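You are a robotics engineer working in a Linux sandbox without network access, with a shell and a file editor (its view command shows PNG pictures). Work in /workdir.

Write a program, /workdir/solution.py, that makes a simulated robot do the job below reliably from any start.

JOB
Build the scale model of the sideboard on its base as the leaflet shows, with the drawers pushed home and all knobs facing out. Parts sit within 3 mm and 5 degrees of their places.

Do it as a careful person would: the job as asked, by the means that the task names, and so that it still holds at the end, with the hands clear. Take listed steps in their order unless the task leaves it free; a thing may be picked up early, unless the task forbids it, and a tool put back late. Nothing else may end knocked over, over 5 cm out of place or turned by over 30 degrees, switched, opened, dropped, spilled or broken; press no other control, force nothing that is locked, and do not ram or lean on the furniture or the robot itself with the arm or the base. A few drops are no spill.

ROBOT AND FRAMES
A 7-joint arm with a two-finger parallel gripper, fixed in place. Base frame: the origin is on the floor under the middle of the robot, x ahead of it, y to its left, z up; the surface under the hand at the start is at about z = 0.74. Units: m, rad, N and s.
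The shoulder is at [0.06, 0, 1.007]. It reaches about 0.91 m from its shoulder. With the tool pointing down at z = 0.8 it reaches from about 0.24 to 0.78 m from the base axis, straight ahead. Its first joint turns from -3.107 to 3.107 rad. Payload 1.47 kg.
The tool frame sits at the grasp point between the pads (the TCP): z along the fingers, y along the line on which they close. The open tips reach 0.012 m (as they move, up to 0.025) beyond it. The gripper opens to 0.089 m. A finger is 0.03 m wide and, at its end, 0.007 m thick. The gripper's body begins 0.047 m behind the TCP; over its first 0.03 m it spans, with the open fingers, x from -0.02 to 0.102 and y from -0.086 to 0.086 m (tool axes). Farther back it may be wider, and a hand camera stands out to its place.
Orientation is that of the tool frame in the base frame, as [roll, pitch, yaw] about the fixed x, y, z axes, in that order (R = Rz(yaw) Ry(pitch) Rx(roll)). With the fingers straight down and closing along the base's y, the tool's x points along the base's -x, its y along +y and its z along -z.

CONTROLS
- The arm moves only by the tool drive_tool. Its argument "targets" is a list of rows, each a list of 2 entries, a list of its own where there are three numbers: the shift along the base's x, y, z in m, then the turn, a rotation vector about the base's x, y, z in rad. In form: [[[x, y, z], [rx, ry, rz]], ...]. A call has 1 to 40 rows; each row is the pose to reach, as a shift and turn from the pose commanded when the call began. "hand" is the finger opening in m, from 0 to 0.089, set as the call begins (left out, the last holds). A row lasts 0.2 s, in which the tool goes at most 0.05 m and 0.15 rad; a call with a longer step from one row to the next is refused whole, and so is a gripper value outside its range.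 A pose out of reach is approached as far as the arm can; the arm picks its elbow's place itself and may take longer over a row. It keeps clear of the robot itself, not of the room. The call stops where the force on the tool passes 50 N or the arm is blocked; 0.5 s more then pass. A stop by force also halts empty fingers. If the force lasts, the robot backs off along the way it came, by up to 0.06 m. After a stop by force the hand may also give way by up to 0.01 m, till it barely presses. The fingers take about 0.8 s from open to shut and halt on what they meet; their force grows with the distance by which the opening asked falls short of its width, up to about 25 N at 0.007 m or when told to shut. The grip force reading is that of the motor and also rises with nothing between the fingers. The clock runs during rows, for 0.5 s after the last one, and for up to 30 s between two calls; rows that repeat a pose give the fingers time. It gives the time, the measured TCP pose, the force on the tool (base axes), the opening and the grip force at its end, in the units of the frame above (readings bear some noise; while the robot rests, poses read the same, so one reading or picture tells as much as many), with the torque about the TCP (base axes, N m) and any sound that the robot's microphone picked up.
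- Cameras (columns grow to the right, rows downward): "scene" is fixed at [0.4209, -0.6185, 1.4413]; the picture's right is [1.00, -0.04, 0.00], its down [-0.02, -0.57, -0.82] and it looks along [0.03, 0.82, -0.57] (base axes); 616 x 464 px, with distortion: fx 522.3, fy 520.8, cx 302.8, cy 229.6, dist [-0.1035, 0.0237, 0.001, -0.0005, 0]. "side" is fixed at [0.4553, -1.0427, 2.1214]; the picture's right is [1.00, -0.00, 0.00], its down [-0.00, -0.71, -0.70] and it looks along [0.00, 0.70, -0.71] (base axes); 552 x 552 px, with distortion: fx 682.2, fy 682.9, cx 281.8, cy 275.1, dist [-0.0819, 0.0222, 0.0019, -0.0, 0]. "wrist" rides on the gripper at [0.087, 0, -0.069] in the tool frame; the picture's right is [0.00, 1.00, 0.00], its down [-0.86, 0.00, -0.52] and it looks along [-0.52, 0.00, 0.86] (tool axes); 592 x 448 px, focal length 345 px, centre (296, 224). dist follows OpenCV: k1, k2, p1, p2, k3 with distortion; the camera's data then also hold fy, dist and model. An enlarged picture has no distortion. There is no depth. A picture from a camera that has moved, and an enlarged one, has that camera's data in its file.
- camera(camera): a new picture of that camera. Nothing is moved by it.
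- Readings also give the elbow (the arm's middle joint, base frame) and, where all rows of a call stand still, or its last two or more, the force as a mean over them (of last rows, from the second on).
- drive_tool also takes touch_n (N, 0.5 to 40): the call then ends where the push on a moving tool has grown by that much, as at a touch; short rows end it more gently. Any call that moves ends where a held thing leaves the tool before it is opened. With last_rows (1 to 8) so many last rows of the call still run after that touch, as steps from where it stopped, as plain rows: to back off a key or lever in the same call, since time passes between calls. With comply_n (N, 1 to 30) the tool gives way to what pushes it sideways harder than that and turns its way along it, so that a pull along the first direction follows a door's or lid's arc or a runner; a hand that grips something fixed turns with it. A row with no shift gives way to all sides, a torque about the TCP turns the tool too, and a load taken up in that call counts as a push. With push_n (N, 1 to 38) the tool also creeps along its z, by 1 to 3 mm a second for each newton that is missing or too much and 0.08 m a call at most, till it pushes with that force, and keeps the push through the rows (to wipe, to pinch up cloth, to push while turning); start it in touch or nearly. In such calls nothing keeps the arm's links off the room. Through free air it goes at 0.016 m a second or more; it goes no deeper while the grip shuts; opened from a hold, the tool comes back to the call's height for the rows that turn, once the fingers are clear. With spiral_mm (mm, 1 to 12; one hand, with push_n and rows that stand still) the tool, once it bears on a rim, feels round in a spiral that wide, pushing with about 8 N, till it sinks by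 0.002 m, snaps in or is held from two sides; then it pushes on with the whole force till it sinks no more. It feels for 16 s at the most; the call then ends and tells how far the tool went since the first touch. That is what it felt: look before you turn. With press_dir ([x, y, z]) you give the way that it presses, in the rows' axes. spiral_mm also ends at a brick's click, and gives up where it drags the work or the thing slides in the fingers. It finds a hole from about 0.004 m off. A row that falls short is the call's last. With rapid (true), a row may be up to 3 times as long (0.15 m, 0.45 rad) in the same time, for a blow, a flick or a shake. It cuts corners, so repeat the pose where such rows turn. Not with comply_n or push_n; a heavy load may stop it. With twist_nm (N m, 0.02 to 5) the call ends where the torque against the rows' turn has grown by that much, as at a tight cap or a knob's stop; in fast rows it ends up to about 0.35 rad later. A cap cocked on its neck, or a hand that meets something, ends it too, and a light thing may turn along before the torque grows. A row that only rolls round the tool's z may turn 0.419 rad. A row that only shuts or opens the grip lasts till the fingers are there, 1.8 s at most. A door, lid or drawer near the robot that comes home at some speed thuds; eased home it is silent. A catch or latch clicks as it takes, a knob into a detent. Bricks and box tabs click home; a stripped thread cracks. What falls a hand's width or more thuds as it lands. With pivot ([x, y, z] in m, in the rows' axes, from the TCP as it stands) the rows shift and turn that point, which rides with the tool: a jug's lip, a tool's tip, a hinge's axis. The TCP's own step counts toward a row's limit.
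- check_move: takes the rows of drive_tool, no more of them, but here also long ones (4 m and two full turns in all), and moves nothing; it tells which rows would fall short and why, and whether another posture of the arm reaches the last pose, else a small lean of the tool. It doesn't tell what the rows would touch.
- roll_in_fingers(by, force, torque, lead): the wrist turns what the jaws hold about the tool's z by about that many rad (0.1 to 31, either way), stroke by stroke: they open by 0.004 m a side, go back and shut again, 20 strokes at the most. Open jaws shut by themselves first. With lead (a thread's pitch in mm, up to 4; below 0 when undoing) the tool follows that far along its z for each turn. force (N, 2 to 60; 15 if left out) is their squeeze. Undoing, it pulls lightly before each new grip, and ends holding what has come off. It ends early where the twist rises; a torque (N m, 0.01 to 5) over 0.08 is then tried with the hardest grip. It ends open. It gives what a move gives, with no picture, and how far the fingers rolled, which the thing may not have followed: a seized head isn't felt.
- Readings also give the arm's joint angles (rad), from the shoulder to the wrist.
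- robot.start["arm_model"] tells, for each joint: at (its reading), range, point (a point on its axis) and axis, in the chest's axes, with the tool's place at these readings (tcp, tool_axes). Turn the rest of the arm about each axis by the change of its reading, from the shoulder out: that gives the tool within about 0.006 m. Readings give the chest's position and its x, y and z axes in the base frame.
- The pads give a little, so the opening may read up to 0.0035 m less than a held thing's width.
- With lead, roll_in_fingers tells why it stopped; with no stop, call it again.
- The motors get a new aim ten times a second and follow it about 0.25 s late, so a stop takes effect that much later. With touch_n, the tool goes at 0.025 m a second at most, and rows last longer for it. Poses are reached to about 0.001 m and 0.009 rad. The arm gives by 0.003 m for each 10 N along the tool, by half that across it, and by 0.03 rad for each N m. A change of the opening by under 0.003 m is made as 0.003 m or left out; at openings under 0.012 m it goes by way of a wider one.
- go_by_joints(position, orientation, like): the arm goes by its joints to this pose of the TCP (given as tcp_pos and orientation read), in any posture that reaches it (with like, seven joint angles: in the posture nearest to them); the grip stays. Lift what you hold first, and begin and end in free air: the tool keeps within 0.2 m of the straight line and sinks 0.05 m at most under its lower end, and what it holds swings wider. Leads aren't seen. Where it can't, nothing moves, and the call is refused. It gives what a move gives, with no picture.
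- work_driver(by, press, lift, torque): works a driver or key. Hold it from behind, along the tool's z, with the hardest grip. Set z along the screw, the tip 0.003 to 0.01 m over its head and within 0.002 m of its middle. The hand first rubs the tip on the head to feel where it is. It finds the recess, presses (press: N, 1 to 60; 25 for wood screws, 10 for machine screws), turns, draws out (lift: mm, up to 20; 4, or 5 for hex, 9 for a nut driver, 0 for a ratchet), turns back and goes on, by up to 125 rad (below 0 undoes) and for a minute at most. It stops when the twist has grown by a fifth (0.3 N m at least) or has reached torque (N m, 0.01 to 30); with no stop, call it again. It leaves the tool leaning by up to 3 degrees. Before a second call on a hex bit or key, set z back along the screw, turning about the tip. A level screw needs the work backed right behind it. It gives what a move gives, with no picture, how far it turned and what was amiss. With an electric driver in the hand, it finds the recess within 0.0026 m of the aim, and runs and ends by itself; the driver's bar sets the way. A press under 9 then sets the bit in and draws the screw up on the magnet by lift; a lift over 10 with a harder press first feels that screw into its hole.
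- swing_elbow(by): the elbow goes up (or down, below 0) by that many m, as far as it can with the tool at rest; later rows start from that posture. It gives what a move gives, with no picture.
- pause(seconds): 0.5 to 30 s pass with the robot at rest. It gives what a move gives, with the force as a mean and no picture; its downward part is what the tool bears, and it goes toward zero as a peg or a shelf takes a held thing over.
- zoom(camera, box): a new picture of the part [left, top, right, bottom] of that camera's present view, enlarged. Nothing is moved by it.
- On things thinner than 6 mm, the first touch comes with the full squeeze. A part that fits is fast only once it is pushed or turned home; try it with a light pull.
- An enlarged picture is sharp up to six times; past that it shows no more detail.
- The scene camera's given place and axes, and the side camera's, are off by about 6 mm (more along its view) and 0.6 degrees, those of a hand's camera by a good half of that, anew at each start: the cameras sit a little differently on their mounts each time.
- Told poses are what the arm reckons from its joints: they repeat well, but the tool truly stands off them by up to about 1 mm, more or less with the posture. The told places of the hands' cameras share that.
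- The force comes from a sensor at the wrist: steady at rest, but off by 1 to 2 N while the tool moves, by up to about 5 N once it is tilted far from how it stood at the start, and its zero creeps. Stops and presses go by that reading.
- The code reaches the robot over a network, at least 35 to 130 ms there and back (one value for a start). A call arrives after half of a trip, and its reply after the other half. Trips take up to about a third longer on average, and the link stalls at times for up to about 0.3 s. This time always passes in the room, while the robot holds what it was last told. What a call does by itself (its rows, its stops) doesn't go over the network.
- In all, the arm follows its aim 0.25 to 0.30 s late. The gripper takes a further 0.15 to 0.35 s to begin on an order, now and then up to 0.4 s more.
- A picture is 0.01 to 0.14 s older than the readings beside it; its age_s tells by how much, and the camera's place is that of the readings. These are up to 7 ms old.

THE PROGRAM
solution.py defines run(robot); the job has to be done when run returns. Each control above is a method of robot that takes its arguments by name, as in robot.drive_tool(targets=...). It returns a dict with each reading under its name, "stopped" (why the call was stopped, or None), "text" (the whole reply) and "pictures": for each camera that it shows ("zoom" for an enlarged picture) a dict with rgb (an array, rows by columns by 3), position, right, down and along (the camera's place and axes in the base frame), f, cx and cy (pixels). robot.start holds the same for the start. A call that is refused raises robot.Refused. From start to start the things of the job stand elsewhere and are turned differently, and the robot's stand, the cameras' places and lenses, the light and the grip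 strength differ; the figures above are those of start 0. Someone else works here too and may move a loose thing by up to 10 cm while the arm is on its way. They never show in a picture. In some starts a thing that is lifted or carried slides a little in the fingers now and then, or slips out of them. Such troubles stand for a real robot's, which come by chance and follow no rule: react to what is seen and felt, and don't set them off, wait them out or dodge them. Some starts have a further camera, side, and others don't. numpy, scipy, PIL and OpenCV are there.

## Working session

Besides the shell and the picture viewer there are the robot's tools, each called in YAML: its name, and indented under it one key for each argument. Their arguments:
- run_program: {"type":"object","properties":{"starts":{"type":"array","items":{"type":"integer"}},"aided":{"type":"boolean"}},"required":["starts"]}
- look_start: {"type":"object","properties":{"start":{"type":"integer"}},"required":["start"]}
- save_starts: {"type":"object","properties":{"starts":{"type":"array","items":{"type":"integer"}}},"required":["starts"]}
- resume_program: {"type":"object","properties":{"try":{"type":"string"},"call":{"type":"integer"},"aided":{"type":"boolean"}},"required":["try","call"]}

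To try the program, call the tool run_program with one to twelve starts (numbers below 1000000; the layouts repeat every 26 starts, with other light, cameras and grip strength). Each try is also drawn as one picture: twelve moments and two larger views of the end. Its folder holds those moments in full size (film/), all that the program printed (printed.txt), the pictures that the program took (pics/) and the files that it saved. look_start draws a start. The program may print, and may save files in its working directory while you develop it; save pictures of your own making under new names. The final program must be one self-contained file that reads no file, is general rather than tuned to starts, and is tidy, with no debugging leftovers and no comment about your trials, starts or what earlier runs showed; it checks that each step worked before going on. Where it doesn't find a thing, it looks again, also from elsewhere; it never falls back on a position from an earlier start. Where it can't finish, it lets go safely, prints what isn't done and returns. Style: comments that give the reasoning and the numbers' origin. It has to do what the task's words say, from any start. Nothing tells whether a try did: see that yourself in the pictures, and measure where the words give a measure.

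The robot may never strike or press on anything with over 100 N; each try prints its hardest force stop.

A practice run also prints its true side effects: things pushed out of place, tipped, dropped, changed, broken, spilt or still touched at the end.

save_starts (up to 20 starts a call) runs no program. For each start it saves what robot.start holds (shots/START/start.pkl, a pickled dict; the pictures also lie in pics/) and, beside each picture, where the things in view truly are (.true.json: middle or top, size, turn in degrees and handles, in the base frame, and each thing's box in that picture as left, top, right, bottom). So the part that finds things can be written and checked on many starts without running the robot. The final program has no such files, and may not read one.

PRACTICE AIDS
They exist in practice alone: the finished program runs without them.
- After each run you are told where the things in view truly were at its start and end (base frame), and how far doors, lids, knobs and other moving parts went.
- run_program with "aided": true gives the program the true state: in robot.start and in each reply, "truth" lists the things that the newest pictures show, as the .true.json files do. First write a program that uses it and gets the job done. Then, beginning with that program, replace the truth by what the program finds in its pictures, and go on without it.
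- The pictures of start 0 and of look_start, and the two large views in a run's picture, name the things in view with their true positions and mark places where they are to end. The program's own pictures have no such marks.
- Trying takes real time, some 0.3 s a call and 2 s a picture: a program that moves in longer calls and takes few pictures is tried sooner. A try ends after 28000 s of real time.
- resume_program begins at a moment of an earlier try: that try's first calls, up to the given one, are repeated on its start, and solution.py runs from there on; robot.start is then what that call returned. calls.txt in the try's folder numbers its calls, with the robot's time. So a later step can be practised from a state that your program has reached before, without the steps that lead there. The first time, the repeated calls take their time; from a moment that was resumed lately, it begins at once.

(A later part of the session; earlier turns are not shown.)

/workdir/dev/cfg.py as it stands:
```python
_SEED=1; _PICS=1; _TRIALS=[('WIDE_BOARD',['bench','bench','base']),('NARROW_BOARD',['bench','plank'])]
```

```bash
cd /workdir && sed -n 350,700p src/f_job.py
```

```text
    def look_in_hand(self, place):
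        """Measures how the part sits between the pads; gives the shift of the place, as the arm reckons."""
        part = self.part
        if not self.holding():
            raise Trouble(f"the {part.kind.name} has slipped in the fingers")
        views, error = self.look_round(part, place, self.arm.at @ self.held)
        tool, others = error @ self.arm.at, self.bench.obstacles(part)
        pivot = tool @ pose((tip_reach(self.grasp.width) - self.grasp.depth / 2) * Z)
        spread = leeway(1.0, 0.7, 1.0, 0.7, 1.0, 0.7)
        fit = refine(views, part.shape, tool @ self.held, spread, others, pivot)
        # Flat between the pads, it can only slide along them and turn about their normal; pinched at a slant, it may skew.
        flat = inverse(self.grasp.flat)
        searches = [(self.held, leeway(10, 0, 10, 0, 15, 0), 1.0), (self.held, leeway(6, 0, 6, 12, 8, 8), 2.0),
                    (flat, leeway(10, 0, 10, 0, 15, 0), 1.0), (flat, leeway(26, 0, 26, 0, 60, 0), 2.0)]
        for held, spans, step in searches:
            if spans is searches[0][1] or fit.score < 0.7:
                slid = locate(views, part.shape, tool @ held, spans, step * spread, others, pivot, step)
                # A wide search finds a few edges by chance, at a pose in which the others are hidden.
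                fit = slid if slid.score > fit.score + 0.03 * step ** 2 and (step == 1.0 or slid.evidence > 12) else fit
        turn, other = self.other_way(views, part, fit)
        if other:
            self.held, self.origin.frame = inverse(tool) @ other.frame, self.origin.frame @ turn
            raise Trouble(f"the {part.kind.name} is another way round than it seemed")
        if fit.score < 0.55:
            raise Trouble(f"the {part.kind.name} does not sit in the hand as it should")
        self.held = inverse(tool) @ fit.frame
        return inverse(error)

    def come_over(self, step):
        """Goes over the step's part and measures it from there; gives whether it lies as was planned for."""
        arm, part, before = self.arm, step.part, step.part.frame
        tool = before @ step.tool
        hover = arm.joints.within_reach(shifted(tool, (step.depth + 35) * way_out(tool)))
        stations = [hover]
        if part.kind is PLANK and abs(before[2, 0]) < 0.5:
            # Its ends are out of sight from the middle.
            stations.insert(0, arm.joints.within_reach(shifted(hover, 150 * hover[:3, 0] * (1, 1, 0) + 70 * Z)))
        views = []
        for station in stations:
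            arm.travel(station, self.bench.obstacles(), opening=step.opening)
            views.append(arm.look(part.solids().corners()))
        # One view tells height and tilt less well than they are known, so at first these are held.
        fit = Fit(before)
        for span, turn, slack, grid in ((6, 4, 1, 1.0), (6, 4, 3, 1.0), (20, 15, 2, 2.0)):
            if fit.score < 0.8:
                found = locate(views, part.shape, before, leeway(span, span, 0, 0, 0, turn),
                               leeway(2, 2, 0.4 * slack, 0.5 * slack, 0.5 * slack, 1.5), self.bench.obstacles(part), step=grid)
                fit = found if found.score > fit.score + 0.05 else fit
        if fit.score < 0.7:
            raise Trouble(f"the {part.kind.name} is not where it was")
        part.frame = fit.frame
        return distance(part.frame, before) < 4 and angle_between(part.frame, before) < 3

    def look_at_seat(self, part, place):
        """Measures a part that has been let go at its place; if the hand hides it, also from the front."""
        arm, views, along = self.arm, [], np.abs(place.way @ place.frame[:3, :3])
        arm.go(arm.joints.within_reach(shifted(arm.aim, 30 * Z)), hand=max(arm.opening, 50.0) / 1000)
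        for rolls in (None, (135, -135), (-135, 135)):
            if rolls:
                self.bench.move_to_view(place.frame[:3, 3], 260, rolls=(*rolls, 90, -90, 0), slants=(31, 15))
            views += self.look_round(part, place, place.frame)[0]
            fit = locate(views, part.shape, place.frame, leeway(*(2 + 11 * along), 0, 1.2, 0), leeway(*(1 + along), 1, 1, 1),
                         self.bench.obstacles(part), place.frame)
            print(f"  seated: {apply(inverse(place.frame), fit.frame[:3, 3]).round(1)} {angle_between(fit.frame, place.frame):.1f} {fit.score:.2f}/{fit.shown:.0f} proud {place.proud(fit.frame, part.shape.points).max():.1f}")  # DEV
            if fit.score > 0.7 and fit.shown > 45 and not part.strayed:
                break
        other = self.other_way(views, part, fit)[1]
        if other:
            part.frame = other.frame
            raise Trouble(f"the {part.kind.name} is the wrong way round")
        if fit.score < 0.6 or not place.holds(fit.frame):
            raise Trouble(f"the {part.kind.name} is not in its place")
        part.frame = fit.frame

    # ------------------------------------------------------------------------ handling

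    def raise_board(self, part, raising):
        """Swings a lying board up between the open fingers."""
        arm, start = self.arm, raising.start
        stopped = arm.go(shifted(start, 12 * Z))
        # The tip has to pass within 1 mm of the bench, so it feels for that first.
        beyond = 2.5 * raising.flat
        height = arm.feel(shifted(start, -beyond * Z), 3.0) - beyond
        if stopped or height > 2.0:
            raise Trouble(f"the fingers met something on their way to the {part.kind.name}")
        if arm.follow([shifted(tool, (height + 0.4) * raising.flat * Z) for tool in raising.path(3.0)] + [raising.end]):
            raise Trouble(f"the {part.kind.name} cannot be raised")
        part.frame = raising.frame

    def pick(self, part, grasp, place):
        """Takes the part and lifts it free; from inside the place, it is drawn out the way it went in."""
        arm = self.arm
        tool = part.frame @ grasp.tool
        there = distance(arm.aim, tool) < 1
        stopped = not there and arm.go(shifted(tool, (grasp.depth + 5) * way_out(tool)))
        floor = fingers(grasp.width + 5).at(shifted(tool, -2.5 * Z)).gap(self.bench.obstacles()) < 0
        if floor and grasp.depth < 6 and not stopped:
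            # The tips ride over a thin edge's chamfer unless they are pressed down beside it; 2.5 mm gives 8 N.
            arm.grip(grasp.width + 5)
            arm.feel(shifted(tool, -4 * Z), 3.0)
            arm.go(shifted(arm.aim, -2.5 * Z))
        elif stopped or not there and arm.feel(tool) > 1.0:
            raise Trouble(f"the fingers met something on their way to the {part.kind.name}")
        arm.grip(grasp.squeeze)
        self.part, self.grasp, self.held, start = part, grasp, inverse(grasp.closed), arm.aim
        if not self.holding():
            self.release(part.frame)
            raise Trouble(f"the fingers did not close on the {part.kind.name}")
        if place.contains(part.frame):
            stuck = arm.feel(shifted(tool, -(place.stroke + 5) * place.way), 8.0)
        else:
            holder = self.bench.holder_of(part)
            self.origin = Place(part.kind, part.frame, -Z, 18, holder=holder, bare=not holder)
            stuck = arm.go(shifted(tool, 20 * Z), 10.0)
        arm.aim = arm.at
        if stuck or not self.holding():
            # It may have slid till the pads met a thinner spot; then it is lowered before they open.
            if self.loaded() and not stuck:
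                arm.feel(start)
            self.release(arm.at @ self.held if stuck else part.frame)
            raise Trouble(f"the {part.kind.name} did not come along")

    def drag(self, part, tool, end):
        """Slides the part over the bench under the fingertips, whose rubber grips better than the bench."""
        arm = self.arm
        arm.go(shifted(tool, 6 * Z))
        arm.feel(shifted(tool, -3 * Z), 4.0)
        held = inverse(part.frame) @ arm.aim
        arm.rub([shifted(frame, (part.frame - frame)[2, 3] * Z) @ held for frame in line(part.frame, end, 5.0)], 6.0)
        part.frame = end
        part.frame = toppled(part)
        arm.go(shifted(arm.aim, 25 * Z))

    def slide_in(self, tool, place, beyond):
        """Feels along the place's way to the tool pose, giving way to chamfers; gives whether it got there."""
        arm, way, unloaded = self.arm, place.way, self.arm.force
        for _ in range(4):
            left = arm.feel(shifted(tool, beyond * way)) - beyond
            print(f"  left {left:.1f} short")  # DEV
            if left < place.slack:
                return True
            # Pressed 2 mm further, about 5 N, a chamfer pushes towards the opening.
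            stop = arm.aim
            arm.follow([shifted(stop, 2.0 * way)] * 2)
            push = arm.force - unloaded
            aside = push - (push @ way) * way
            print(f"  left {left:.1f} push {(push @ tool[:3, :3]).round(1)}")  # DEV
            if np.linalg.norm(aside) < 0.8 and -push @ way > 1.5:
                break
            nudge = 0.5 * aside / max(np.linalg.norm(aside), 0.8)
            tool = shifted(tool, nudge)
            arm.go(shifted(stop, nudge - way))
        return False

    def put(self, place, goal):
        """Brings the held part along the place's way, by touch, and lets it go."""
        arm, part, obstacles = self.arm, self.part, self.bench.obstacles(self.part)

        def tool_at(shift, back):
            return shifted(shift @ goal @ inverse(self.held), place.lift - back * place.way)

        def let_go_at():
            effort, short = self.planner.effort_at(place, goal @ inverse(self.held), self.grasp, obstacles)
            if effort == np.inf:
                raise Trouble(f"the {part.kind.name} has slid too far in the fingers")
            return short

        let_go_at()
        arm.travel(tool_at(np.eye(4), place.stroke + 25), obstacles, part.shape.solids.at(self.held))
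        shift, short = self.look_in_hand(place), let_go_at()
        # The clearances are 0.4 mm a side, so tries 0.7 mm apart cannot pass over the opening.
        across = [0.7 * axis for axis in goal[:3, :3].T if abs(axis @ place.way) < 0.5]
        offsets = np.dot(sorted(itertools.product(range(-3, 4), repeat=2), key=np.linalg.norm), across)
        for tries in (5, 13, 37):
            for _ in range(3):
                if arm.go(tool_at(shift, place.stroke + 4)):
                    raise Trouble(f"the {part.kind.name} touched something")
                shift, short = self.look_in_hand(place), let_go_at()
                if distance(tool_at(shift, place.stroke + 4), arm.aim) < 2.0:
                    break
            for offset in offsets[:tries]:
                arm.go(shifted(tool_at(shift, place.stroke + 3), offset))
                # The walls are loose, and would tip if a drawer were pushed far beyond home.
                beyond = 0.0 if short else 2.0 if place.lift.any() else 3.5
                if self.slide_in(shifted(tool_at(shift, short), offset), place, beyond):
                    self.release(goal if place.cost else shifted(goal, -short * place.way))
                    return
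        raise Trouble(f"the {part.kind.name} does not go in")

    def release(self, frame):
        arm = self.arm
        arm.grip(np.clip(arm.opening + 5, self.grasp.release, WIDEST))
        self.part.frame, self.part = frame, None
        arm.go(shifted(arm.aim, (self.grasp.depth + 6) * way_out(arm.aim)), 15.0)

    def carry_out(self, step, place):
        """Does a step on the way to the place."""
        part = step.part
        tool, planner = part.frame @ step.tool, self.planner
        # The way of raising is worked out anew, for the pose that has just been measured.
        raising = step.raising and planner.raising(part, step.grasp, self.bench.obstacles(part), planner.slide_to_stop)[1]
        planner.tried.append(tool)
        if isinstance(step, Drag):
            self.drag(part, tool, step.end)
            return
        if step.raising:
            if not raising:
                return
            self.raise_board(part, raising)
        self.pick(part, step.grasp, place)
        self.put(step.place, step.goal)

    def push_home(self, part, place):
        """Pushes the part where it stands proudest, with shut fingertips; gives whether it felt home."""
        arm, kind = self.arm, part.kind
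        # A drawer is pushed by its knob, and the others on top: in the middle, or at an end that is up.
        points = [(0, -46, -3)] if kind is DRAWER else [kind.size * (x, 0, 0.5) for x in (0, -0.35, 0.35)]
        proud = place.proud(part.frame, points)
        point = points[proud.argmax() if np.ptp(proud) > 2 else 0]
        back = -(proud.max() + 6) * place.way
        with supposing(part, place.frame):
            home = self.planner.press_on(part, apply(place.frame, point), place.way, [pose(back / 2), pose(back)])
        if home is None:
            raise Trouble(f"the fingers cannot get at the {kind.name}")
        arm.travel(shifted(home, back), self.bench.obstacles(), opening=0.0)
        unloaded = arm.force
        left = arm.feel(shifted(home, 2 * place.way), 4.0) - 2
        touched = left > -2 or (unloaded - arm.force) @ place.way > 1.5
        print(f"  pushed {left:.1f} {touched}")  # DEV
        if left > 1.5 and kind is PLANK:
            # It rests on the tenons. Turns 1 mm apart cannot pass over their 1.2 mm chamfers.
            arm.rub([shifted(arm.aim, spin(Z, 360 * radius)[:3, 0] * radius) for radius in np.linspace(0.5, 3.5, 36)], 5.0)
            left = (home - arm.at)[:3, 3] @ place.way
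            print(f"  rubbed {left:.1f}")  # DEV
        arm.go(shifted(home, back), 15.0)
        return touched and left < 1.5

    def seat(self, part, place):
        """Sees that a part at its place is home, and pushes it if it is not."""
        def proud():
            return place.proud(part.frame, part.shape.points).max()

        for _ in range(3):
            felt_home = proud() > 1.0 and self.push_home(part, place)
            self.look_at_seat(part, place)
            # The pictures tell the depth to about 1.5 mm; a touch is surer.
            if proud() < (4.0 if felt_home else 2.2):
                part.frame, part.seated = place.frame, True
                return
        raise Trouble(f"the {part.kind.name} does not go home")

    def set_down(self, place=None):
        """Gets the held part out of the hand; gives whether it now stands at a known spot.

        Given the place that it is bound for, a spot is chosen from which it can get there.
        """
        arm, part = self.arm, self.part
        stuck = place and place.contains(arm.at @ self.held) and arm.feel(shifted(arm.aim, -place.way * place.stroke), 8.0) > 5
        if not stuck:
            # From another spot the next try is not the same as the one that failed.
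            stage = place and self.holding() and self.planner.way_down(part, self.grasp, self.held, place)
            for spot, goal in filter(None, (stage, (self.origin, self.origin.frame))):
                with contextlib.suppress(Trouble):
                    if self.holding():
                        self.put(spot, goal)
                        return True
            # It goes in nowhere, so it is lowered onto whatever is at the spot that it came from.
            # If it is not held as it was, it may hang lower by as much as the grasp was deep.
            hanging = pose(self.grasp.depth * Z * (not self.holding())) @ self.held
            with contextlib.suppress(Trouble):
                if self.loaded():
                    arm.travel(shifted(self.origin.frame @ self.grasp.tool, 50 * Z), self.bench.obstacles(part),
                               part.shape.solids.at(self.held) + part.shape.solids.at(hanging))
            if self.loaded():
                arm.feel(shifted(arm.aim, (TABLE - 3 - part.shape.solids.at(arm.aim @ self.held).span(Z)[0]) * Z))
        if self.loaded():
            self.release(arm.at @ self.held)
        return False

    def recover(self, part, place):
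        """Frees the hand and finds out where the part is now."""
        arm = self.arm
        if self.loaded() and self.set_down(place):
            return
        spot = (arm.at @ self.held if self.part else part.frame)[:3, 3]
        self.part = None
        arm.go(arm.joints.within_reach(shifted(arm.aim, 40 * way_out(arm.aim))), 15.0)
        self.bench.find_again(part, spot)

    def fill(self, place):
        """Brings a part home to the place, and begins anew from wherever a mishap leaves it."""
        parts = [part for part in self.bench.parts if part.kind is place.kind and not part.seated]
        part, moved, tried_seating, troubles = parts[0], False, False, []
        stuck = f"no {place.kind.name} can be taken so that it goes in its place"
        for _ in range(20):
            try:
                inside = place.holds(part.frame)
                tried_seating = inside and not tried_seating
                if tried_seating:
                    self.seat(part, place)
                    self.planner.tried.clear()
                    return
                # After a mishap the same part comes first: it may lean on one of its fellows.
                step = (inside or moved) and self.planner.next_step([part], place)
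                step = step or not inside and self.planner.next_step(parts, place)
                if not step:
                    raise Trouble(stuck)
                part, moved = step.part, True
                if self.come_over(step):
                    self.carry_out(step, place)
            except Trouble as trouble:
                print(f"Trying again: {trouble}.")
                troubles.append(str(trouble))
                self.recover(part, place)
                if troubles.count(stuck) > 1 or troubles.count(troubles[-1]) > 4:
                    raise
        raise Trouble(f"the {place.kind.name} could not be brought home")

    def build(self, steps):
        """Fills the places step by step, and strikes each from its list when it is done."""
        for places in steps:
            # The order within a step is free, and taking the other parts may free one that has fallen among them.
            for last_turn in (False, True):
                for place in list(places):
                    try:
                        self.fill(place.at(self.bench.base.frame))
                        places.remove(place)
                    except Trouble:
                        if last_turn:
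                            raise


def run(robot):
    arm = Arm(robot)
    bench = Bench(arm)
    builder, steps = Builder(arm, bench), [list(places) for places in STEPS]
    try:
        arm.unfold()
        bench.survey()
        builder.build(steps)
    except (Trouble, robot.Refused) as trouble:
        print(f"Stopped: {trouble}. Not in place: {', '.join(place.kind.name for places in steps for place in places)}.")
        with contextlib.suppress(Trouble, robot.Refused):
            if builder.loaded():
                builder.set_down()
    else:
        print("The sideboard is built.")
    with contextlib.suppress(Trouble, robot.Refused):
        arm.rise(TABLE + 300)
```

```bash
cd /workdir && cp -r src /tmp/src_v7 && ls runs | tail -30 && cat dev/hook.py dev/brief.sh dev/b.sh dev/ed.py && ls runs/035_start114 runs/035_start114/film
```

```text
030_start59
031_start35
031_start64
032_start78
032_start79
032_start80
032_start81
032_start82
032_start83
033_start82
034_start78
034_start84
034_start85
034_start86
034_start87
034_start88
034_start89
034_start90
035_start104
035_start105
035_start106
035_start107
035_start108
035_start109
035_start110
035_start111
035_start112
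035_start113
035_start114
035_start116
# ---- dev hook
import pickle as _pickle, sys as _sys, traceback as _tb, time as _time
_LOG=open('log.txt','w'); _N=[0]; _REC=[]; _DEPTH=[0]; _T=[0.0]
_print=print
def print(*a):
    _print(*a,file=_LOG); _LOG.flush()
    if str(a[0]).startswith(('Stopped','The sideboard')): _print(str(a[0])[:90])
def _ps(F):
    return '(%.1f %.1f %.1f | %.1f %.1f %.1f)'%(*F[:3,3],*np.degrees(turn_of(F)))
def _name(shape):
    for k,v in globals().items():
        if v is shape or getattr(v,'shape',None) is shape or getattr(v,'full',None) is shape: return k
    return 'guide'
def _wrap(fn):
    def inner(views,shape,start,*a,**k):
        _DEPTH[0]+=1
        try: fit=fn(views,shape,start,*a,**k)
        finally: _DEPTH[0]-=1
        caller=_sys._getframe(1).f_code.co_name
        if _DEPTH[0]==0 and caller not in ('detect','fit_from','<genexpr>'):
            print('    #%d %s %s %s pics %s score %.2f shown %d d=%s'%(len(_REC),caller,fn.__name__,_name(shape),[v.number for v in views][-3:],fit.score,fit.shown,_ps(inverse(start)@fit.frame)))
            _REC.append(dict(caller=caller,fn=fn.__name__,views=[v.number for v in views],shape=_name(shape),start=start,args=[_plain(x) for x in a],kw={n:_plain(x) for n,x in k.items()},frame=fit.frame,tolds=[v.told for v in views],guide=_plain(shape) if _name(shape)=='guide' and len(shape.points)<4000 else None))
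        return fit
    return inner
def _plain(x):
    if isinstance(x,Solids): return ('Solids',x.axes,x.centres,x.halves)
    if isinstance(x,Shape): return ('Shape',_plain(x.solids),*[getattr(x,n).astype(np.float32) for n in ('points','tangents','normals','chamfers','weights')])
    return x
refine=_wrap(refine); locate=_wrap(locate)
_VIEWS=[]; _vinit=View.__init__
_LENSES=[]
def _init(self,picture,lens,robot=Solids()):
    _vinit(self,picture,lens,robot); self.number=len(_VIEWS)
    if lens not in _LENSES: _LENSES.append(lens)
    _VIEWS.append(dict(png=cv2.imencode('.jpg',picture['rgb'],[1,97,cv2.IMWRITE_JPEG_SAMPLING_FACTOR,cv2.IMWRITE_JPEG_SAMPLING_FACTOR_444])[1],told=self.told,f=self.focal,c=self.centre,robot=_plain(robot),lens=_LENSES.index(lens),call=_R[0].n))
View.__init__=_init
_CALLS=[]
class _Robot:
    def __init__(s,r): s.r=r; s.start=r.start; s.Refused=r.Refused; s.n=0
    def __getattr__(s,name):
        f=getattr(s.r,name)
        def call(**k):
            rep=f(**k); s.n+=1; _T[0]=rep.get('time_s',_T[0])
            _CALLS.append((s.n,name,k,{a:b for a,b in rep.items() if a not in ('pictures','truth')}))
            if rep.get('stopped'): print('      call %d t=%.0f %s stopped: %s F=%s w=%.1f'%(s.n,_T[0],name,rep['stopped'][:150],rep.get('contact_force'),1000*rep.get('gripper_width',0)))
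            extra=[l for l in rep.get('text','').split('\n') if any(w in l.lower() for w in ('sound','heard','short','thud','click'))]
            if extra and not rep.get('stopped'): print('      call %d t=%.0f text: %s'%(s.n,_T[0],' | '.join(extra)[:200]))
            return rep
        return call
def _trace(cls,name,show):
    f=getattr(cls,name)
    def inner(self,*a,**k):
        print('%s call %d t=%.0f cpu=%.0f: %s'%(name,_R[0].n,_T[0],_time.process_time(),show(self,*a)))
        return f(self,*a,**k)
    setattr(cls,name,inner)
_R=[None]
_trace(Builder,'pick',lambda s,p,g,pl:'%s at %s tilt %.0f cost %.2f w %.0f d %.0f tool %s'%(p.kind.name,_ps(p.frame),np.degrees(np.arccos(np.clip(p.frame[2,2],-1,1))),g.cost,g.width,g.depth,np.round(s.arm.joints.polar(p.frame@g.tool))))
_trace(Builder,'put',lambda s,p,g:'%s w=%.1f q=%s'%(_ps(inverse(s.bench.base.frame)@g),s.arm.opening,s.arm.angles.round(1)))
_trace(Builder,'fill',lambda s,p:'===== %s lens %s'%(p.kind.name,_ps(s.arm.camera.lens.offset)))
_trace(Builder,'drag',lambda s,p,t,e:'%s by %s turn %.0f tool %s'%(p.kind.name,(e-p.frame)[:3,3].round(),angle_between(e,p.frame),np.round(s.arm.joints.polar(t))))
_trace(Builder,'raise_board',lambda s,p,r:'flat %s tilt %.0f tool %s'%(r.flat,np.degrees(np.arccos(abs(p.frame[2,1]))),np.round(s.arm.joints.polar(r.start))))
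_trace(Builder,'push_home',lambda s,p,pl:'%s'%(p.kind.name))
_trace(Builder,'set_down',lambda s,*p:'')
_trace(Arm,'unfold',lambda s:'q=%s'%s.angles.round(1))
_trace(Bench,'find_again',lambda s,p,spot:'%s at %s spot %s'%(p.kind.name,_ps(p.frame),np.round(spot)))
_STATES=[]
def _state(b):
    return dict(base=b.base.frame,fixtures=[(_name(t.shape),t.frame) for t in b.fixtures+b.holders],green=b.green,top=b.top,
        parts=[(_name(p.shape),p.frame,p.seated) for p in b.parts])
_fill=Builder.fill
def _fill2(self,place):
    _STATES.append(_state(self.bench))
    _fill(self,place)
Builder.fill=_fill2
_DROPS=[]; _search_near=Bench.search_near
def _search_near2(self,views,part,middle,*a):
    _DROPS.append(dict(part=self.parts.index(part),last=pose(middle),h=0,k=0,views=[v.number for v in views],state=_state(self),truth=None))
    _pickle.dump(_DROPS,open('drops.pkl','wb'))
    ok=_search_near(self,views,part,middle,*a)
    _DROPS[-1]['found']=part.frame if ok else None; _pickle.dump(_DROPS,open('drops.pkl','wb'))
    print('  search_near pics',[v.number for v in views],ok,_ps(part.frame),'cpu=%.0f'%_time.process_time())
    return ok
Bench.search_near=_search_near2
_recover=Builder.recover
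def _recover2(self,part,place):
    if 0: _print(('trouble t=%.0f %s'%(_T[0],_sys.exc_info()[1]))[:120])
    _R[0].camera(camera='scene')
    _recover(self,part,place)
Builder.recover=_recover2
_run=run
def run(robot):
    _R[0]=_Robot(robot)
    try: _run(_R[0])
    except Exception:
        t=_tb.format_exc(); print(t); _print(t[-400:])
    finally:
        _pickle.dump(dict(views=_VIEWS,rec=_REC,states=_STATES,lenses=[l.offset for l in _LENSES],calls=_CALLS,start={k:v for k,v in robot.start.items() if k!="pictures"}),open('rec.pkl','wb'))
        _print('end t=%.0f cpu=%.0f'%(_T[0],_time.process_time()))
#!/bin/bash
# short digest of a run's log
grep -E "fill call|left|pushed|rubbed|Trying|Stopped|set_down|search_near|raise_board|drag call|seated|text:|DROP|^pick|^put" /workdir/runs/$1/log.txt | grep -v "drive_tool stopped" | sed -E 's/fill call ([0-9]+) t=([0-9]+) cpu=[0-9]+: ===== ([a-z ]+) lens.*/\n[\1] \3:/; s/ short 0(\.0)?$//; s/  +/ /g; s/ moment .*//; s/search_near pics \[([0-9]+),[^]]*\] (\w+) \(([^|]*)\|.*/found@\1 \2 \3/; s/^pick call ([0-9]+).* tilt/pick@\1 tilt/; s/^put call.*/put/; s/^(drag|set_down|raise_board) call ([0-9]+)[^:]*:/\1@\2/; s/Trying again/TRY/; s/ tool \[.*//; s/ seated: \[[^]]*\]/seat/' | tr '\n' '~' | sed 's/~~/\n/g; s/~/;/g' | cut -c1-${2:-700} | grep -E "${3:-.}"
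#!/bin/bash
# digest of the fills that had trouble
for r in "$@"; do echo "== $r"; /workdir/dev/brief.sh $r 9000 'TRY|Stopped|raise_b|pick.*pick' | sed -E 's/; left [0-9.-]+ push \[[^]]*\]//g; s/ call [0-9]+ t=[0-9]+ text: heard: [a-z, ]+;//g; s/ text: out of reach, approached as far as the arm can: row [0-9]+ \(row [0-9]+://g; s/ \(1 is at the shoulder\)[^)]*\)//g; s/ at its end//g;s/TRY: dropped.;//g; s/ Not in place.*//; s/can be taken so that it goes in its place/../g; s/(found@[0-9]+ False)[^;]*/\1/g; s/(found@[0-9]+) True ([0-9-]+)\.[0-9] ([0-9-]+)\.[0-9] ([0-9-]+)\.[0-9] /\1 \2 \3 \4/g; s/;put; left/ left/g; s/ cost / c/g; s/ proud [0-9.-]+//g; s/pick@[0-9]+ tilt [0-9]+ c[0-9.]+ w [0-9]+ d [0-9]+;DROP [a-z ]+ ([0-9]+) [0-9]+/DROP \1/g' | cut -c1-${W:-600}; done
def sub(f,a,b,n=1):
    s=open(f).read(); assert s.count(a)>=1,(f,a); open(f,'w').write(s.replace(a,b,n))
def between(f,a,b,new):
    s=open(f).read(); i=s.index(a); j=s.index(b,i) if b else len(s); open(f,'w').write(s[:i]+new+s[j:])
A,B,C,D,E_,F=['src/'+n+'.py' for n in ('a_geom','b_vision','c_arm','d_kit','e_bench','f_job')]
runs/035_start114:
calls.txt
drops.pkl
film
film.png
log.txt
pics
printed.txt
rec.pkl
solution.py

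runs/035_start114/film:
00_0s.png
01_51s.png
02_124s.png
03_187s.png
04_263s.png
05_368s.png
06_579s.png
07_820s.png
08_1022s.png
09_1161s.png
10_1264s.png
11_1399s.png
```

```bash
cd /workdir && W=2500 dev/b.sh 035_start114 | cut -c1-2600; cat dev/drop.py dev/resume.py dev/mkresume.py
```

```text
== 035_start114
[314] narrow backboard:;pick@317 tilt 0 c0.00 w 4 d 16;put;TRY: the part slipped out of the fingers.; found@140 609 17 742;raise_board@343 flat True tilt 1;pick@347 tilt 91 c3.50 w 4 d 16;TRY: the fingers did not close on the narrow backboard.; found@151 615 21 742;raise_board@371 flat True tilt 0;pick@375 tilt 90 c3.50 w 4 d 16;TRY: the fingers did not close on the narrow backboard.; found@162 622 27 742;raise_board@399 flat True tilt 1;pick@403 tilt 91 c3.50 w 4 d 16;TRY: the fingers did not close on the narrow backboard.; found@173 625 29 742;raise_board@427 flat True tilt 0;pick@431 tilt 90 c2.00 w 4 d 16;TRY: the fingers did not close on the narrow backboard.; found@184 628 32 742;raise_board@455 flat True tilt 0;pick@459 tilt 90 c2.00 w 4 d 16;TRY: the fingers did not close on the narrow backboard.; found@195 636 38 742
[507] narrow backboard:;raise_board@509 flat True tilt 0;pick@513 tilt 90 c2.00 w 4 d 16;TRY: the fingers did not close on the narrow backboard.; found@216 642 43 742;raise_board@536 flat True tilt 0;pick@540 tilt 90 c2.00 w 4 d 16;TRY: the fingers did not close on the narrow backboard.; found@227 649 48 742;raise_board@566 flat True tilt 1;pick@570 tilt 89 c2.90 w 4 d 16;TRY: the fingers did not close on the narrow backboard.; found@238 654 51 742;raise_board@594 flat True tilt 0;pick@598 tilt 90 c2.00 w 4 d 16;TRY: the fingers did not close on the narrow backboard.; found@249 658 55 742;raise_board@623 flat True tilt 0;pick@627 tilt 90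 c2.00 w 4 d 16;TRY: the fingers did not close on the narrow backboard.; found@260 666 60 742;Stopped: the fingers did not close on the narrow backboard.
# ---- dev: opens the fingers at a random row of a carry, to exercise the recovery
_RNG=[None]; _DROPPED=set(); _put=Builder.put; _fill3=Builder.fill
def _put2(self,place,goal):
    arm,part=self.arm,self.part
    if _RNG[0] is None: _RNG[0]=np.random.default_rng(int(abs(self.bench.base.frame[0,3]))+_SEED)
    rng=_RNG[0]
    if id(part) not in _DROPPED and _sys._getframe(1).f_code.co_name=='carry_out':
        _DROPPED.add(id(part))
        if rng.uniform()<_ODDS.get(part.kind.name.split()[-1],0):
            tool=shifted(goal@inverse(self.held),place.lift-(place.stroke+25)*place.way)
            path=arm.free_route(tool,hand(arm.opening)+part.shape.solids.at(self.held),self.bench.obstacles(part))
            k=int(rng.integers(0,min(len(path)-2,_ROWS)))
            if k: arm.follow(path[:k])
            print('DROP',part.kind.name,k,len(path))
            arm.follow(path[k:k+2],hand=min(89,arm.opening+14)/1000)
            raise Trouble('dropped')
    _put(self,place,goal)
Builder.put=_put2
def _fill4(self,place):
    _fill3(self,place)
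    if place.kind.name.split()[-1]==_LAST and not any(p.kind.name.split()[-1]==_LAST and not p.seated for p in self.bench.parts): raise _R[0].Refused('enough')
Builder.fill=_fill4
# ---- dev: goes on from a recorded state
import base64 as _b64, zlib as _zlib
def _run(robot):
    B=_pickle.loads(_zlib.decompress(_b64.b64decode(_BLOB))); st=B['state']; pics={}
    for n in ('wrist','scene','side')[:len(B['lenses'])]:
        rep=robot.camera(camera=n); pics[n]=rep['pictures'][n]
    robot.start={**robot.pause(seconds=0.5),**B['start'],'pictures':pics}
    arm=Arm(robot); bench=Bench(arm)
    for lens,o in zip(_LENSES,B['lenses']): lens.offset=o
    bench.green,bench.top=st['green'].astype(float),st['top']
    for n,f in st['fixtures']:
        g=globals()[n]
        if isinstance(g,Holder): bench.holders.append(Part(g,f))
        else: bench.fixtures.append(Thing(g,f))
    bench.base=bench.fixtures[0]
    for n,f,s in st['parts']:
        p=Part(globals()[n],f); p.seated=s; bench.parts.append(p)
    grid=apply(bench.base.frame,np.array(list(itertools.product(range(-700,700,10),range(-400,300,10),[TABLE-BASE_TOP]))))
    cov=solids_of([Thing(globals()[n].shape,f) for n,f,s in B['first'] if n in ('PLANK','DRAWER')]).grown(30.).contain(grid)&[bench.inside(p)>0 for p in grid]
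    bench.green=grid[cov|(cKDTree(bench.green).query(grid[:,:2])[0]<3),:2]
    if B['lost'] is not None:
        p=bench.parts.pop(B['lost']); p.strayed=True; bench.parts.insert(0,p)
    steps=[[q for q in places if not any(p.seated and distance(p.frame,q.at(bench.base.frame).frame)<3 for p in bench.parts)] for places in STEPS]
    steps=[s for s in steps if s][:globals().get('_NSTEPS',9)]
    try: Builder(arm,bench).build(steps); print('The sideboard is built.')
    except (Trouble,robot.Refused) as t: print(f'Stopped: {t}')
    arm.rise(TABLE+300)
# usage: mkresume RUN drop-index|sINDEX  -> dev/cfg.py with the state; prints the call to resume from
import sys,pickle,base64,zlib,numpy as np
run,k=sys.argv[1:3]
R=pickle.load(open(f'runs/{run}/rec.pkl','rb'))
if k[0]=='s':
    st=R['states'][int(k[1:])]; lost=None
    call=[int(l.split()[2]) for l in open(f'runs/{run}/log.txt') if l.startswith('fill call')][int(k[1:])]
else:
    d=pickle.load(open(f'runs/{run}/drops.pkl','rb'))[int(k)]; st=d['state']; lost=d['part']
    call=R['views'][d['views'][-1]]['call']
    if d.get('found') is not None: st['parts'][lost]=(st['parts'][lost][0],d['found'],False)
st['green']=st['green'].astype(np.float32)
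blob=dict(state=st,lost=lost,lenses=R['lenses'],start={k:R['start'][k] for k in ('arm_model','chest axes','chest position')},first=R['states'][0]['parts'])
open('dev/state_blob.py','w').write('_BLOB=%r\n'%base64.b64encode(zlib.compress(pickle.dumps(blob))))
print('resume',run,'call',call)
```

```bash
cd /workdir && cat dev/rec.py dev/mapdrop.py dev/t_case.py dev/calls.py; dev/py -m dev.mapdrop 035_start114:0 035_start114:4 035_start114:9
```

```text
from dev.lib import *
def loadrec(run):
    R=pickle.load(open(f'/workdir/runs/{run}/rec.pkl','rb'))
    lenses=[Lens() for l in R['lenses']]
    for l,o in zip(lenses,R['lenses']): l.offset=o
    class L:
        def __getitem__(s,i):
            d=R['views'][i]; t=d['told']
            v=View(dict(rgb=cv2.imdecode(d['png'],1),f=d['f'],cx=d['c'][0],cy=d['c'][1],right=t[:3,0],down=t[:3,1],along=t[:3,2],position=t[:3,3]/1000),lenses[d['lens']],unplain(d['robot'])); v.number=i
            return v
        def __len__(s): return len(R['views'])
        def of(s,r):
            vs=[s[i] for i in r['views']]
            for v,t in zip(vs,r['tolds']): v.told=t
            return vs
    return L(),R['rec'],R
def unplain(x):
    if isinstance(x,tuple) and x and isinstance(x[0],str):
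        if x[0]=='Solids': return Solids(*x[1:])
        s=Shape.__new__(Shape); s.solids=unplain(x[1]); s.points,s.tangents,s.normals,s.chamfers,s.weights=[a.astype(float) for a in x[2:]]
        return s
    return x
def shape_of(r):
    if r['shape']=='guide': return unplain(r['guide'])
    g=globals()[r['shape']]
    return g if isinstance(g,Shape) else g.shape
def blockers_of(r): return [unplain(x) for x in r['args'] if isinstance(x,tuple) and isinstance(x[0],str)][0]
if __name__=='__main__':
    run=sys.argv[1]; V,rec,R=loadrec(run)
    ims=[]
    for a in sys.argv[2:]:
        if a[0]=='r':
            r=rec[int(a[1:])]
            ims+=[draw(v,[Thing(shape_of(r),r['frame'])],1,blockers_of(r)) for v in V.of(r)[-3:]]
        else: ims.append(V[int(a)].image.astype(np.uint8))
    ims=[cv2.resize(i,(592,448)) for i in ims]
    mont(ims,'v/a.png',min(3,len(ims)) if len(ims)!=4 else 2,1.0 if len(ims)<=6 else 0.8)
from dev.map import *
from dev.t_case import load_case
ims=[]
for a in sys.argv[1:]:
    run,k=a.split(':'); b,part,ok=load_case(run,int(k))
    im,px=bmap(b,[part],0.9,a); c=px(part.frame[:3,3])[0]; x=int(np.clip(c[0]-300,0,im.shape[1]-600)); im=im[200:650,x:x+600].copy()
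    cv2.putText(im,a+' z%.0f '%part.frame[2,3]+str(part.frame[2,:3].round(2)),(3,14),0,0.5,(255,255,0),1); ims.append(im)
mont(ims,'v/a.png',3 if len(ims)!=4 else 2,1.0)
# plan chain for the last state of recorded searches: RUN[:k]
from dev.t_plan2 import *
def load_case(run,k):
    R=pickle.load(open(f'runs/{run}/rec.pkl','rb')); d=drops(run)[k]; b=bench_from(d['state'],R); part=b.parts[d['part']]
    if d.get('found') is not None: part.frame=d['found']
    first=bench_from(R['states'][0],R)
    grid=apply(b.base.frame,np.array(list(itertools.product(range(-700, 700, 10), range(-400, 300, 10), [TABLE - BASE_TOP]))))
    cov=solids_of([p for p in first.parts if p.kind in (PLANK,DRAWER)]).grown(30.).contain(grid)&[b.inside(p)>0 for p in grid]
    b.green=grid[cov|(cKDTree(b.green).query(grid[:,:2])[0]<3),:2]
    return b,part,d.get('found') is not None
def go(a):
    run,k=a; b,part,ok=load_case(run,k)
    return f'{run}:{k} {part.kind.name} z{part.frame[2,3]:.0f} up {part.frame[2,:3].round(2)}: '+(chain(b,part) if ok else 'not found')
def cases(args):
    J=[]
    for a in args:
        run=a.split(':')[0]
        if ':' in a: J+=[(run,int(k)) for k in a.split(':')[1].split(',')]; continue
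        seen=[]
        for k,d in enumerate(drops(run)):
            f=d.get('found')
            if f is not None and all(distance(f,o)>5 for o in seen): seen.append(f); J.append((run,k))
    return J
if __name__=='__main__':
    with mp.Pool(2) as p:
        for o in p.imap(go,cases(sys.argv[1:]),1): print(o,flush=True)
import pickle,sys,numpy as np
R=pickle.load(open(f'/workdir/runs/{sys.argv[1]}/rec.pkl','rb'))
a,b=int(sys.argv[2]),int(sys.argv[3])
for n,name,k,rep in R['calls']:
    if a<=n<=b and name not in ('zoom','camera'):
        t=k.get('targets')
        print(n,name,{x:y for x,y in k.items() if x!='targets'},len(t) if t else '',np.round(1000*np.array(t[-1][0]),1) if t else '','->',np.round(1000*np.array(rep['tcp_pos']),1),'F',np.round(rep['contact_force'],1),'w %.1f g %.1f'%(1000*rep['gripper_width'],rep['grip_force']),(rep.get('stopped') or '')[:50])
```

View /workdir/runs/035_start114/film/07_820s.png

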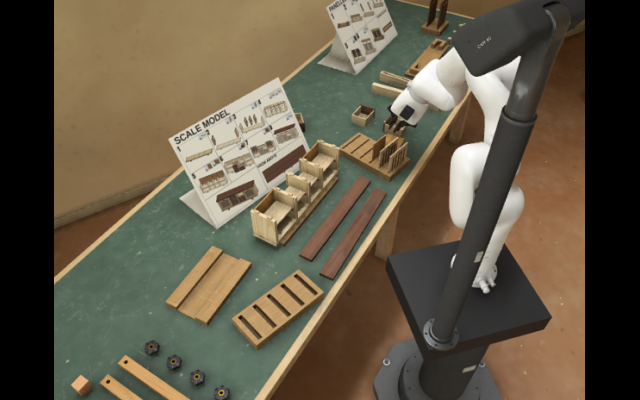

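View /workdir/v/a.png

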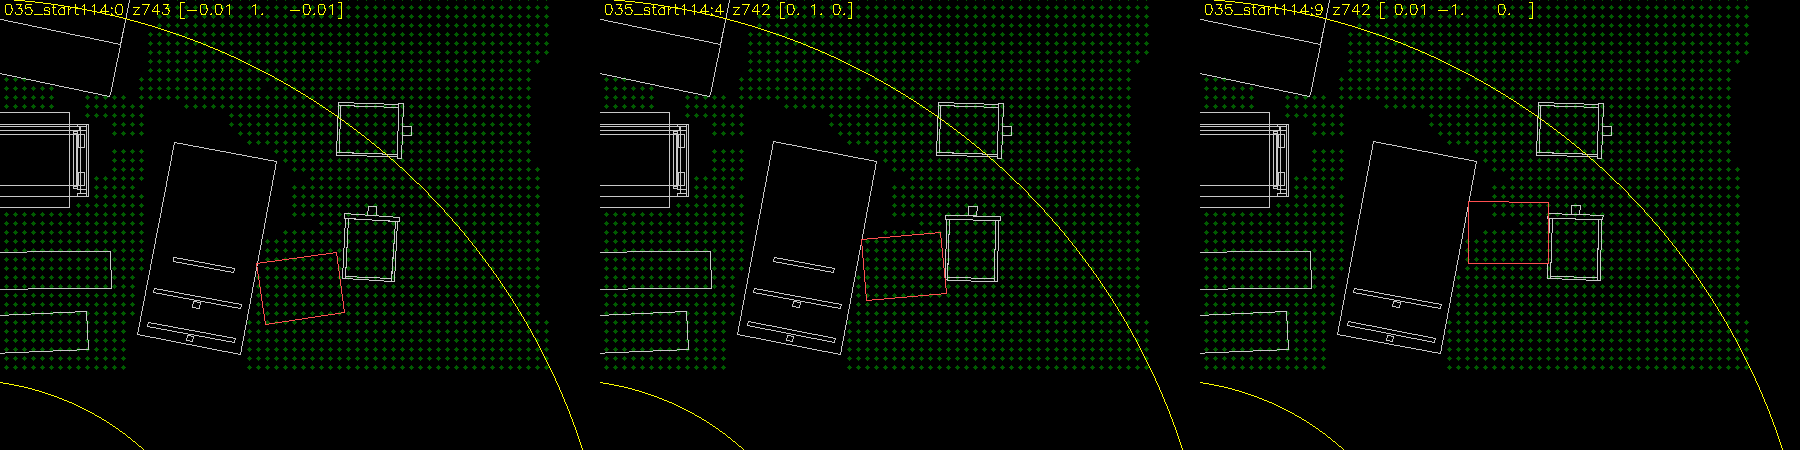

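```bash
cd /workdir && dev/py dev/calls.py 035_start114 340 352; grep -n "search_near pics" runs/035_start114/log.txt | head -3
```

```text
341 drive_tool {'hand': 0.025} 26 [  54.8 -174.1    0. ] -> [578.3  -5.9 972.7] F [ 0.5  0.1 -0.2] w 24.8 g 0.0 
342 drive_tool {'hand': 0.025} 10 [   2.2  -21.6 -151.7] -> [579.8 -27.7 821. ] F [ 0.4 -0.2 -0.5] w 24.8 g 0.1 
344 drive_tool {} 2 [ -2.4  -1.8 -38.9] -> [577.1 -29.1 782.1] F [-0.1 -0.2 -0.2] w 24.8 g 0.0 
345 drive_tool {'touch_n': 3.0} 11 [  0.    0.  -14.5] -> [577.8 -29.5 770.3] F [0.2 0.2 0.6] w 24.8 g 0.1 stopped in row 11: the force on the tool changed b
346 drive_tool {} 40 [31.4 41.9 50.1] -> [609.2  13.  819.8] F [ 0.  -0.1 -0.5] w 24.8 g 0.1 
347 drive_tool {} 15 [ 7.   8.9 -5.6] -> [616.7  21.2 814.3] F [ 0.4 -0.5 -0.9] w 24.8 g 0.1 
348 drive_tool {'hand': 0.0} 1 [0. 0. 0.] -> [616.5  20.8 814.3] F [ 0.1 -0.1 -0.6] w 0.0 g 22.9 
349 drive_tool {'hand': np.float64(0.012)} 1 [0. 0. 0.] -> [616.5  20.8 814.3] F [ 0.2  0.  -0.7] w 12.0 g 0.1 
350 drive_tool {} 3 [-5.6 -7.4 19.9] -> [609.9  13.9 834.2] F [ 0.5 -0.1 -0.4] w 12.0 g 0.2 
352 drive_tool {} 4 [-10.2 -13.5  36.3] -> [6.008e+02 6.000e-01 8.707e+02] F [ 0.2 -0.2 -0.2] w 12.0 g 0.1 
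306:  search_near pics [140, 141, 142, 143, 144, 145, 146, 147, 148, 149] True (609.4 17.7 742.8 | 48.4 -96.2 -95.3) cpu=105
318:  search_near pics [151, 152, 153, 154, 155, 156, 157, 158, 159, 160] True (615.4 21.5 742.3 | 47.5 -95.8 -96.3) cpu=139
330:  search_near pics [162, 163, 164, 165, 166, 167, 168, 169, 170, 171] True (622.0 27.3 742.3 | -83.4 -40.3 39.7) cpu=172
```

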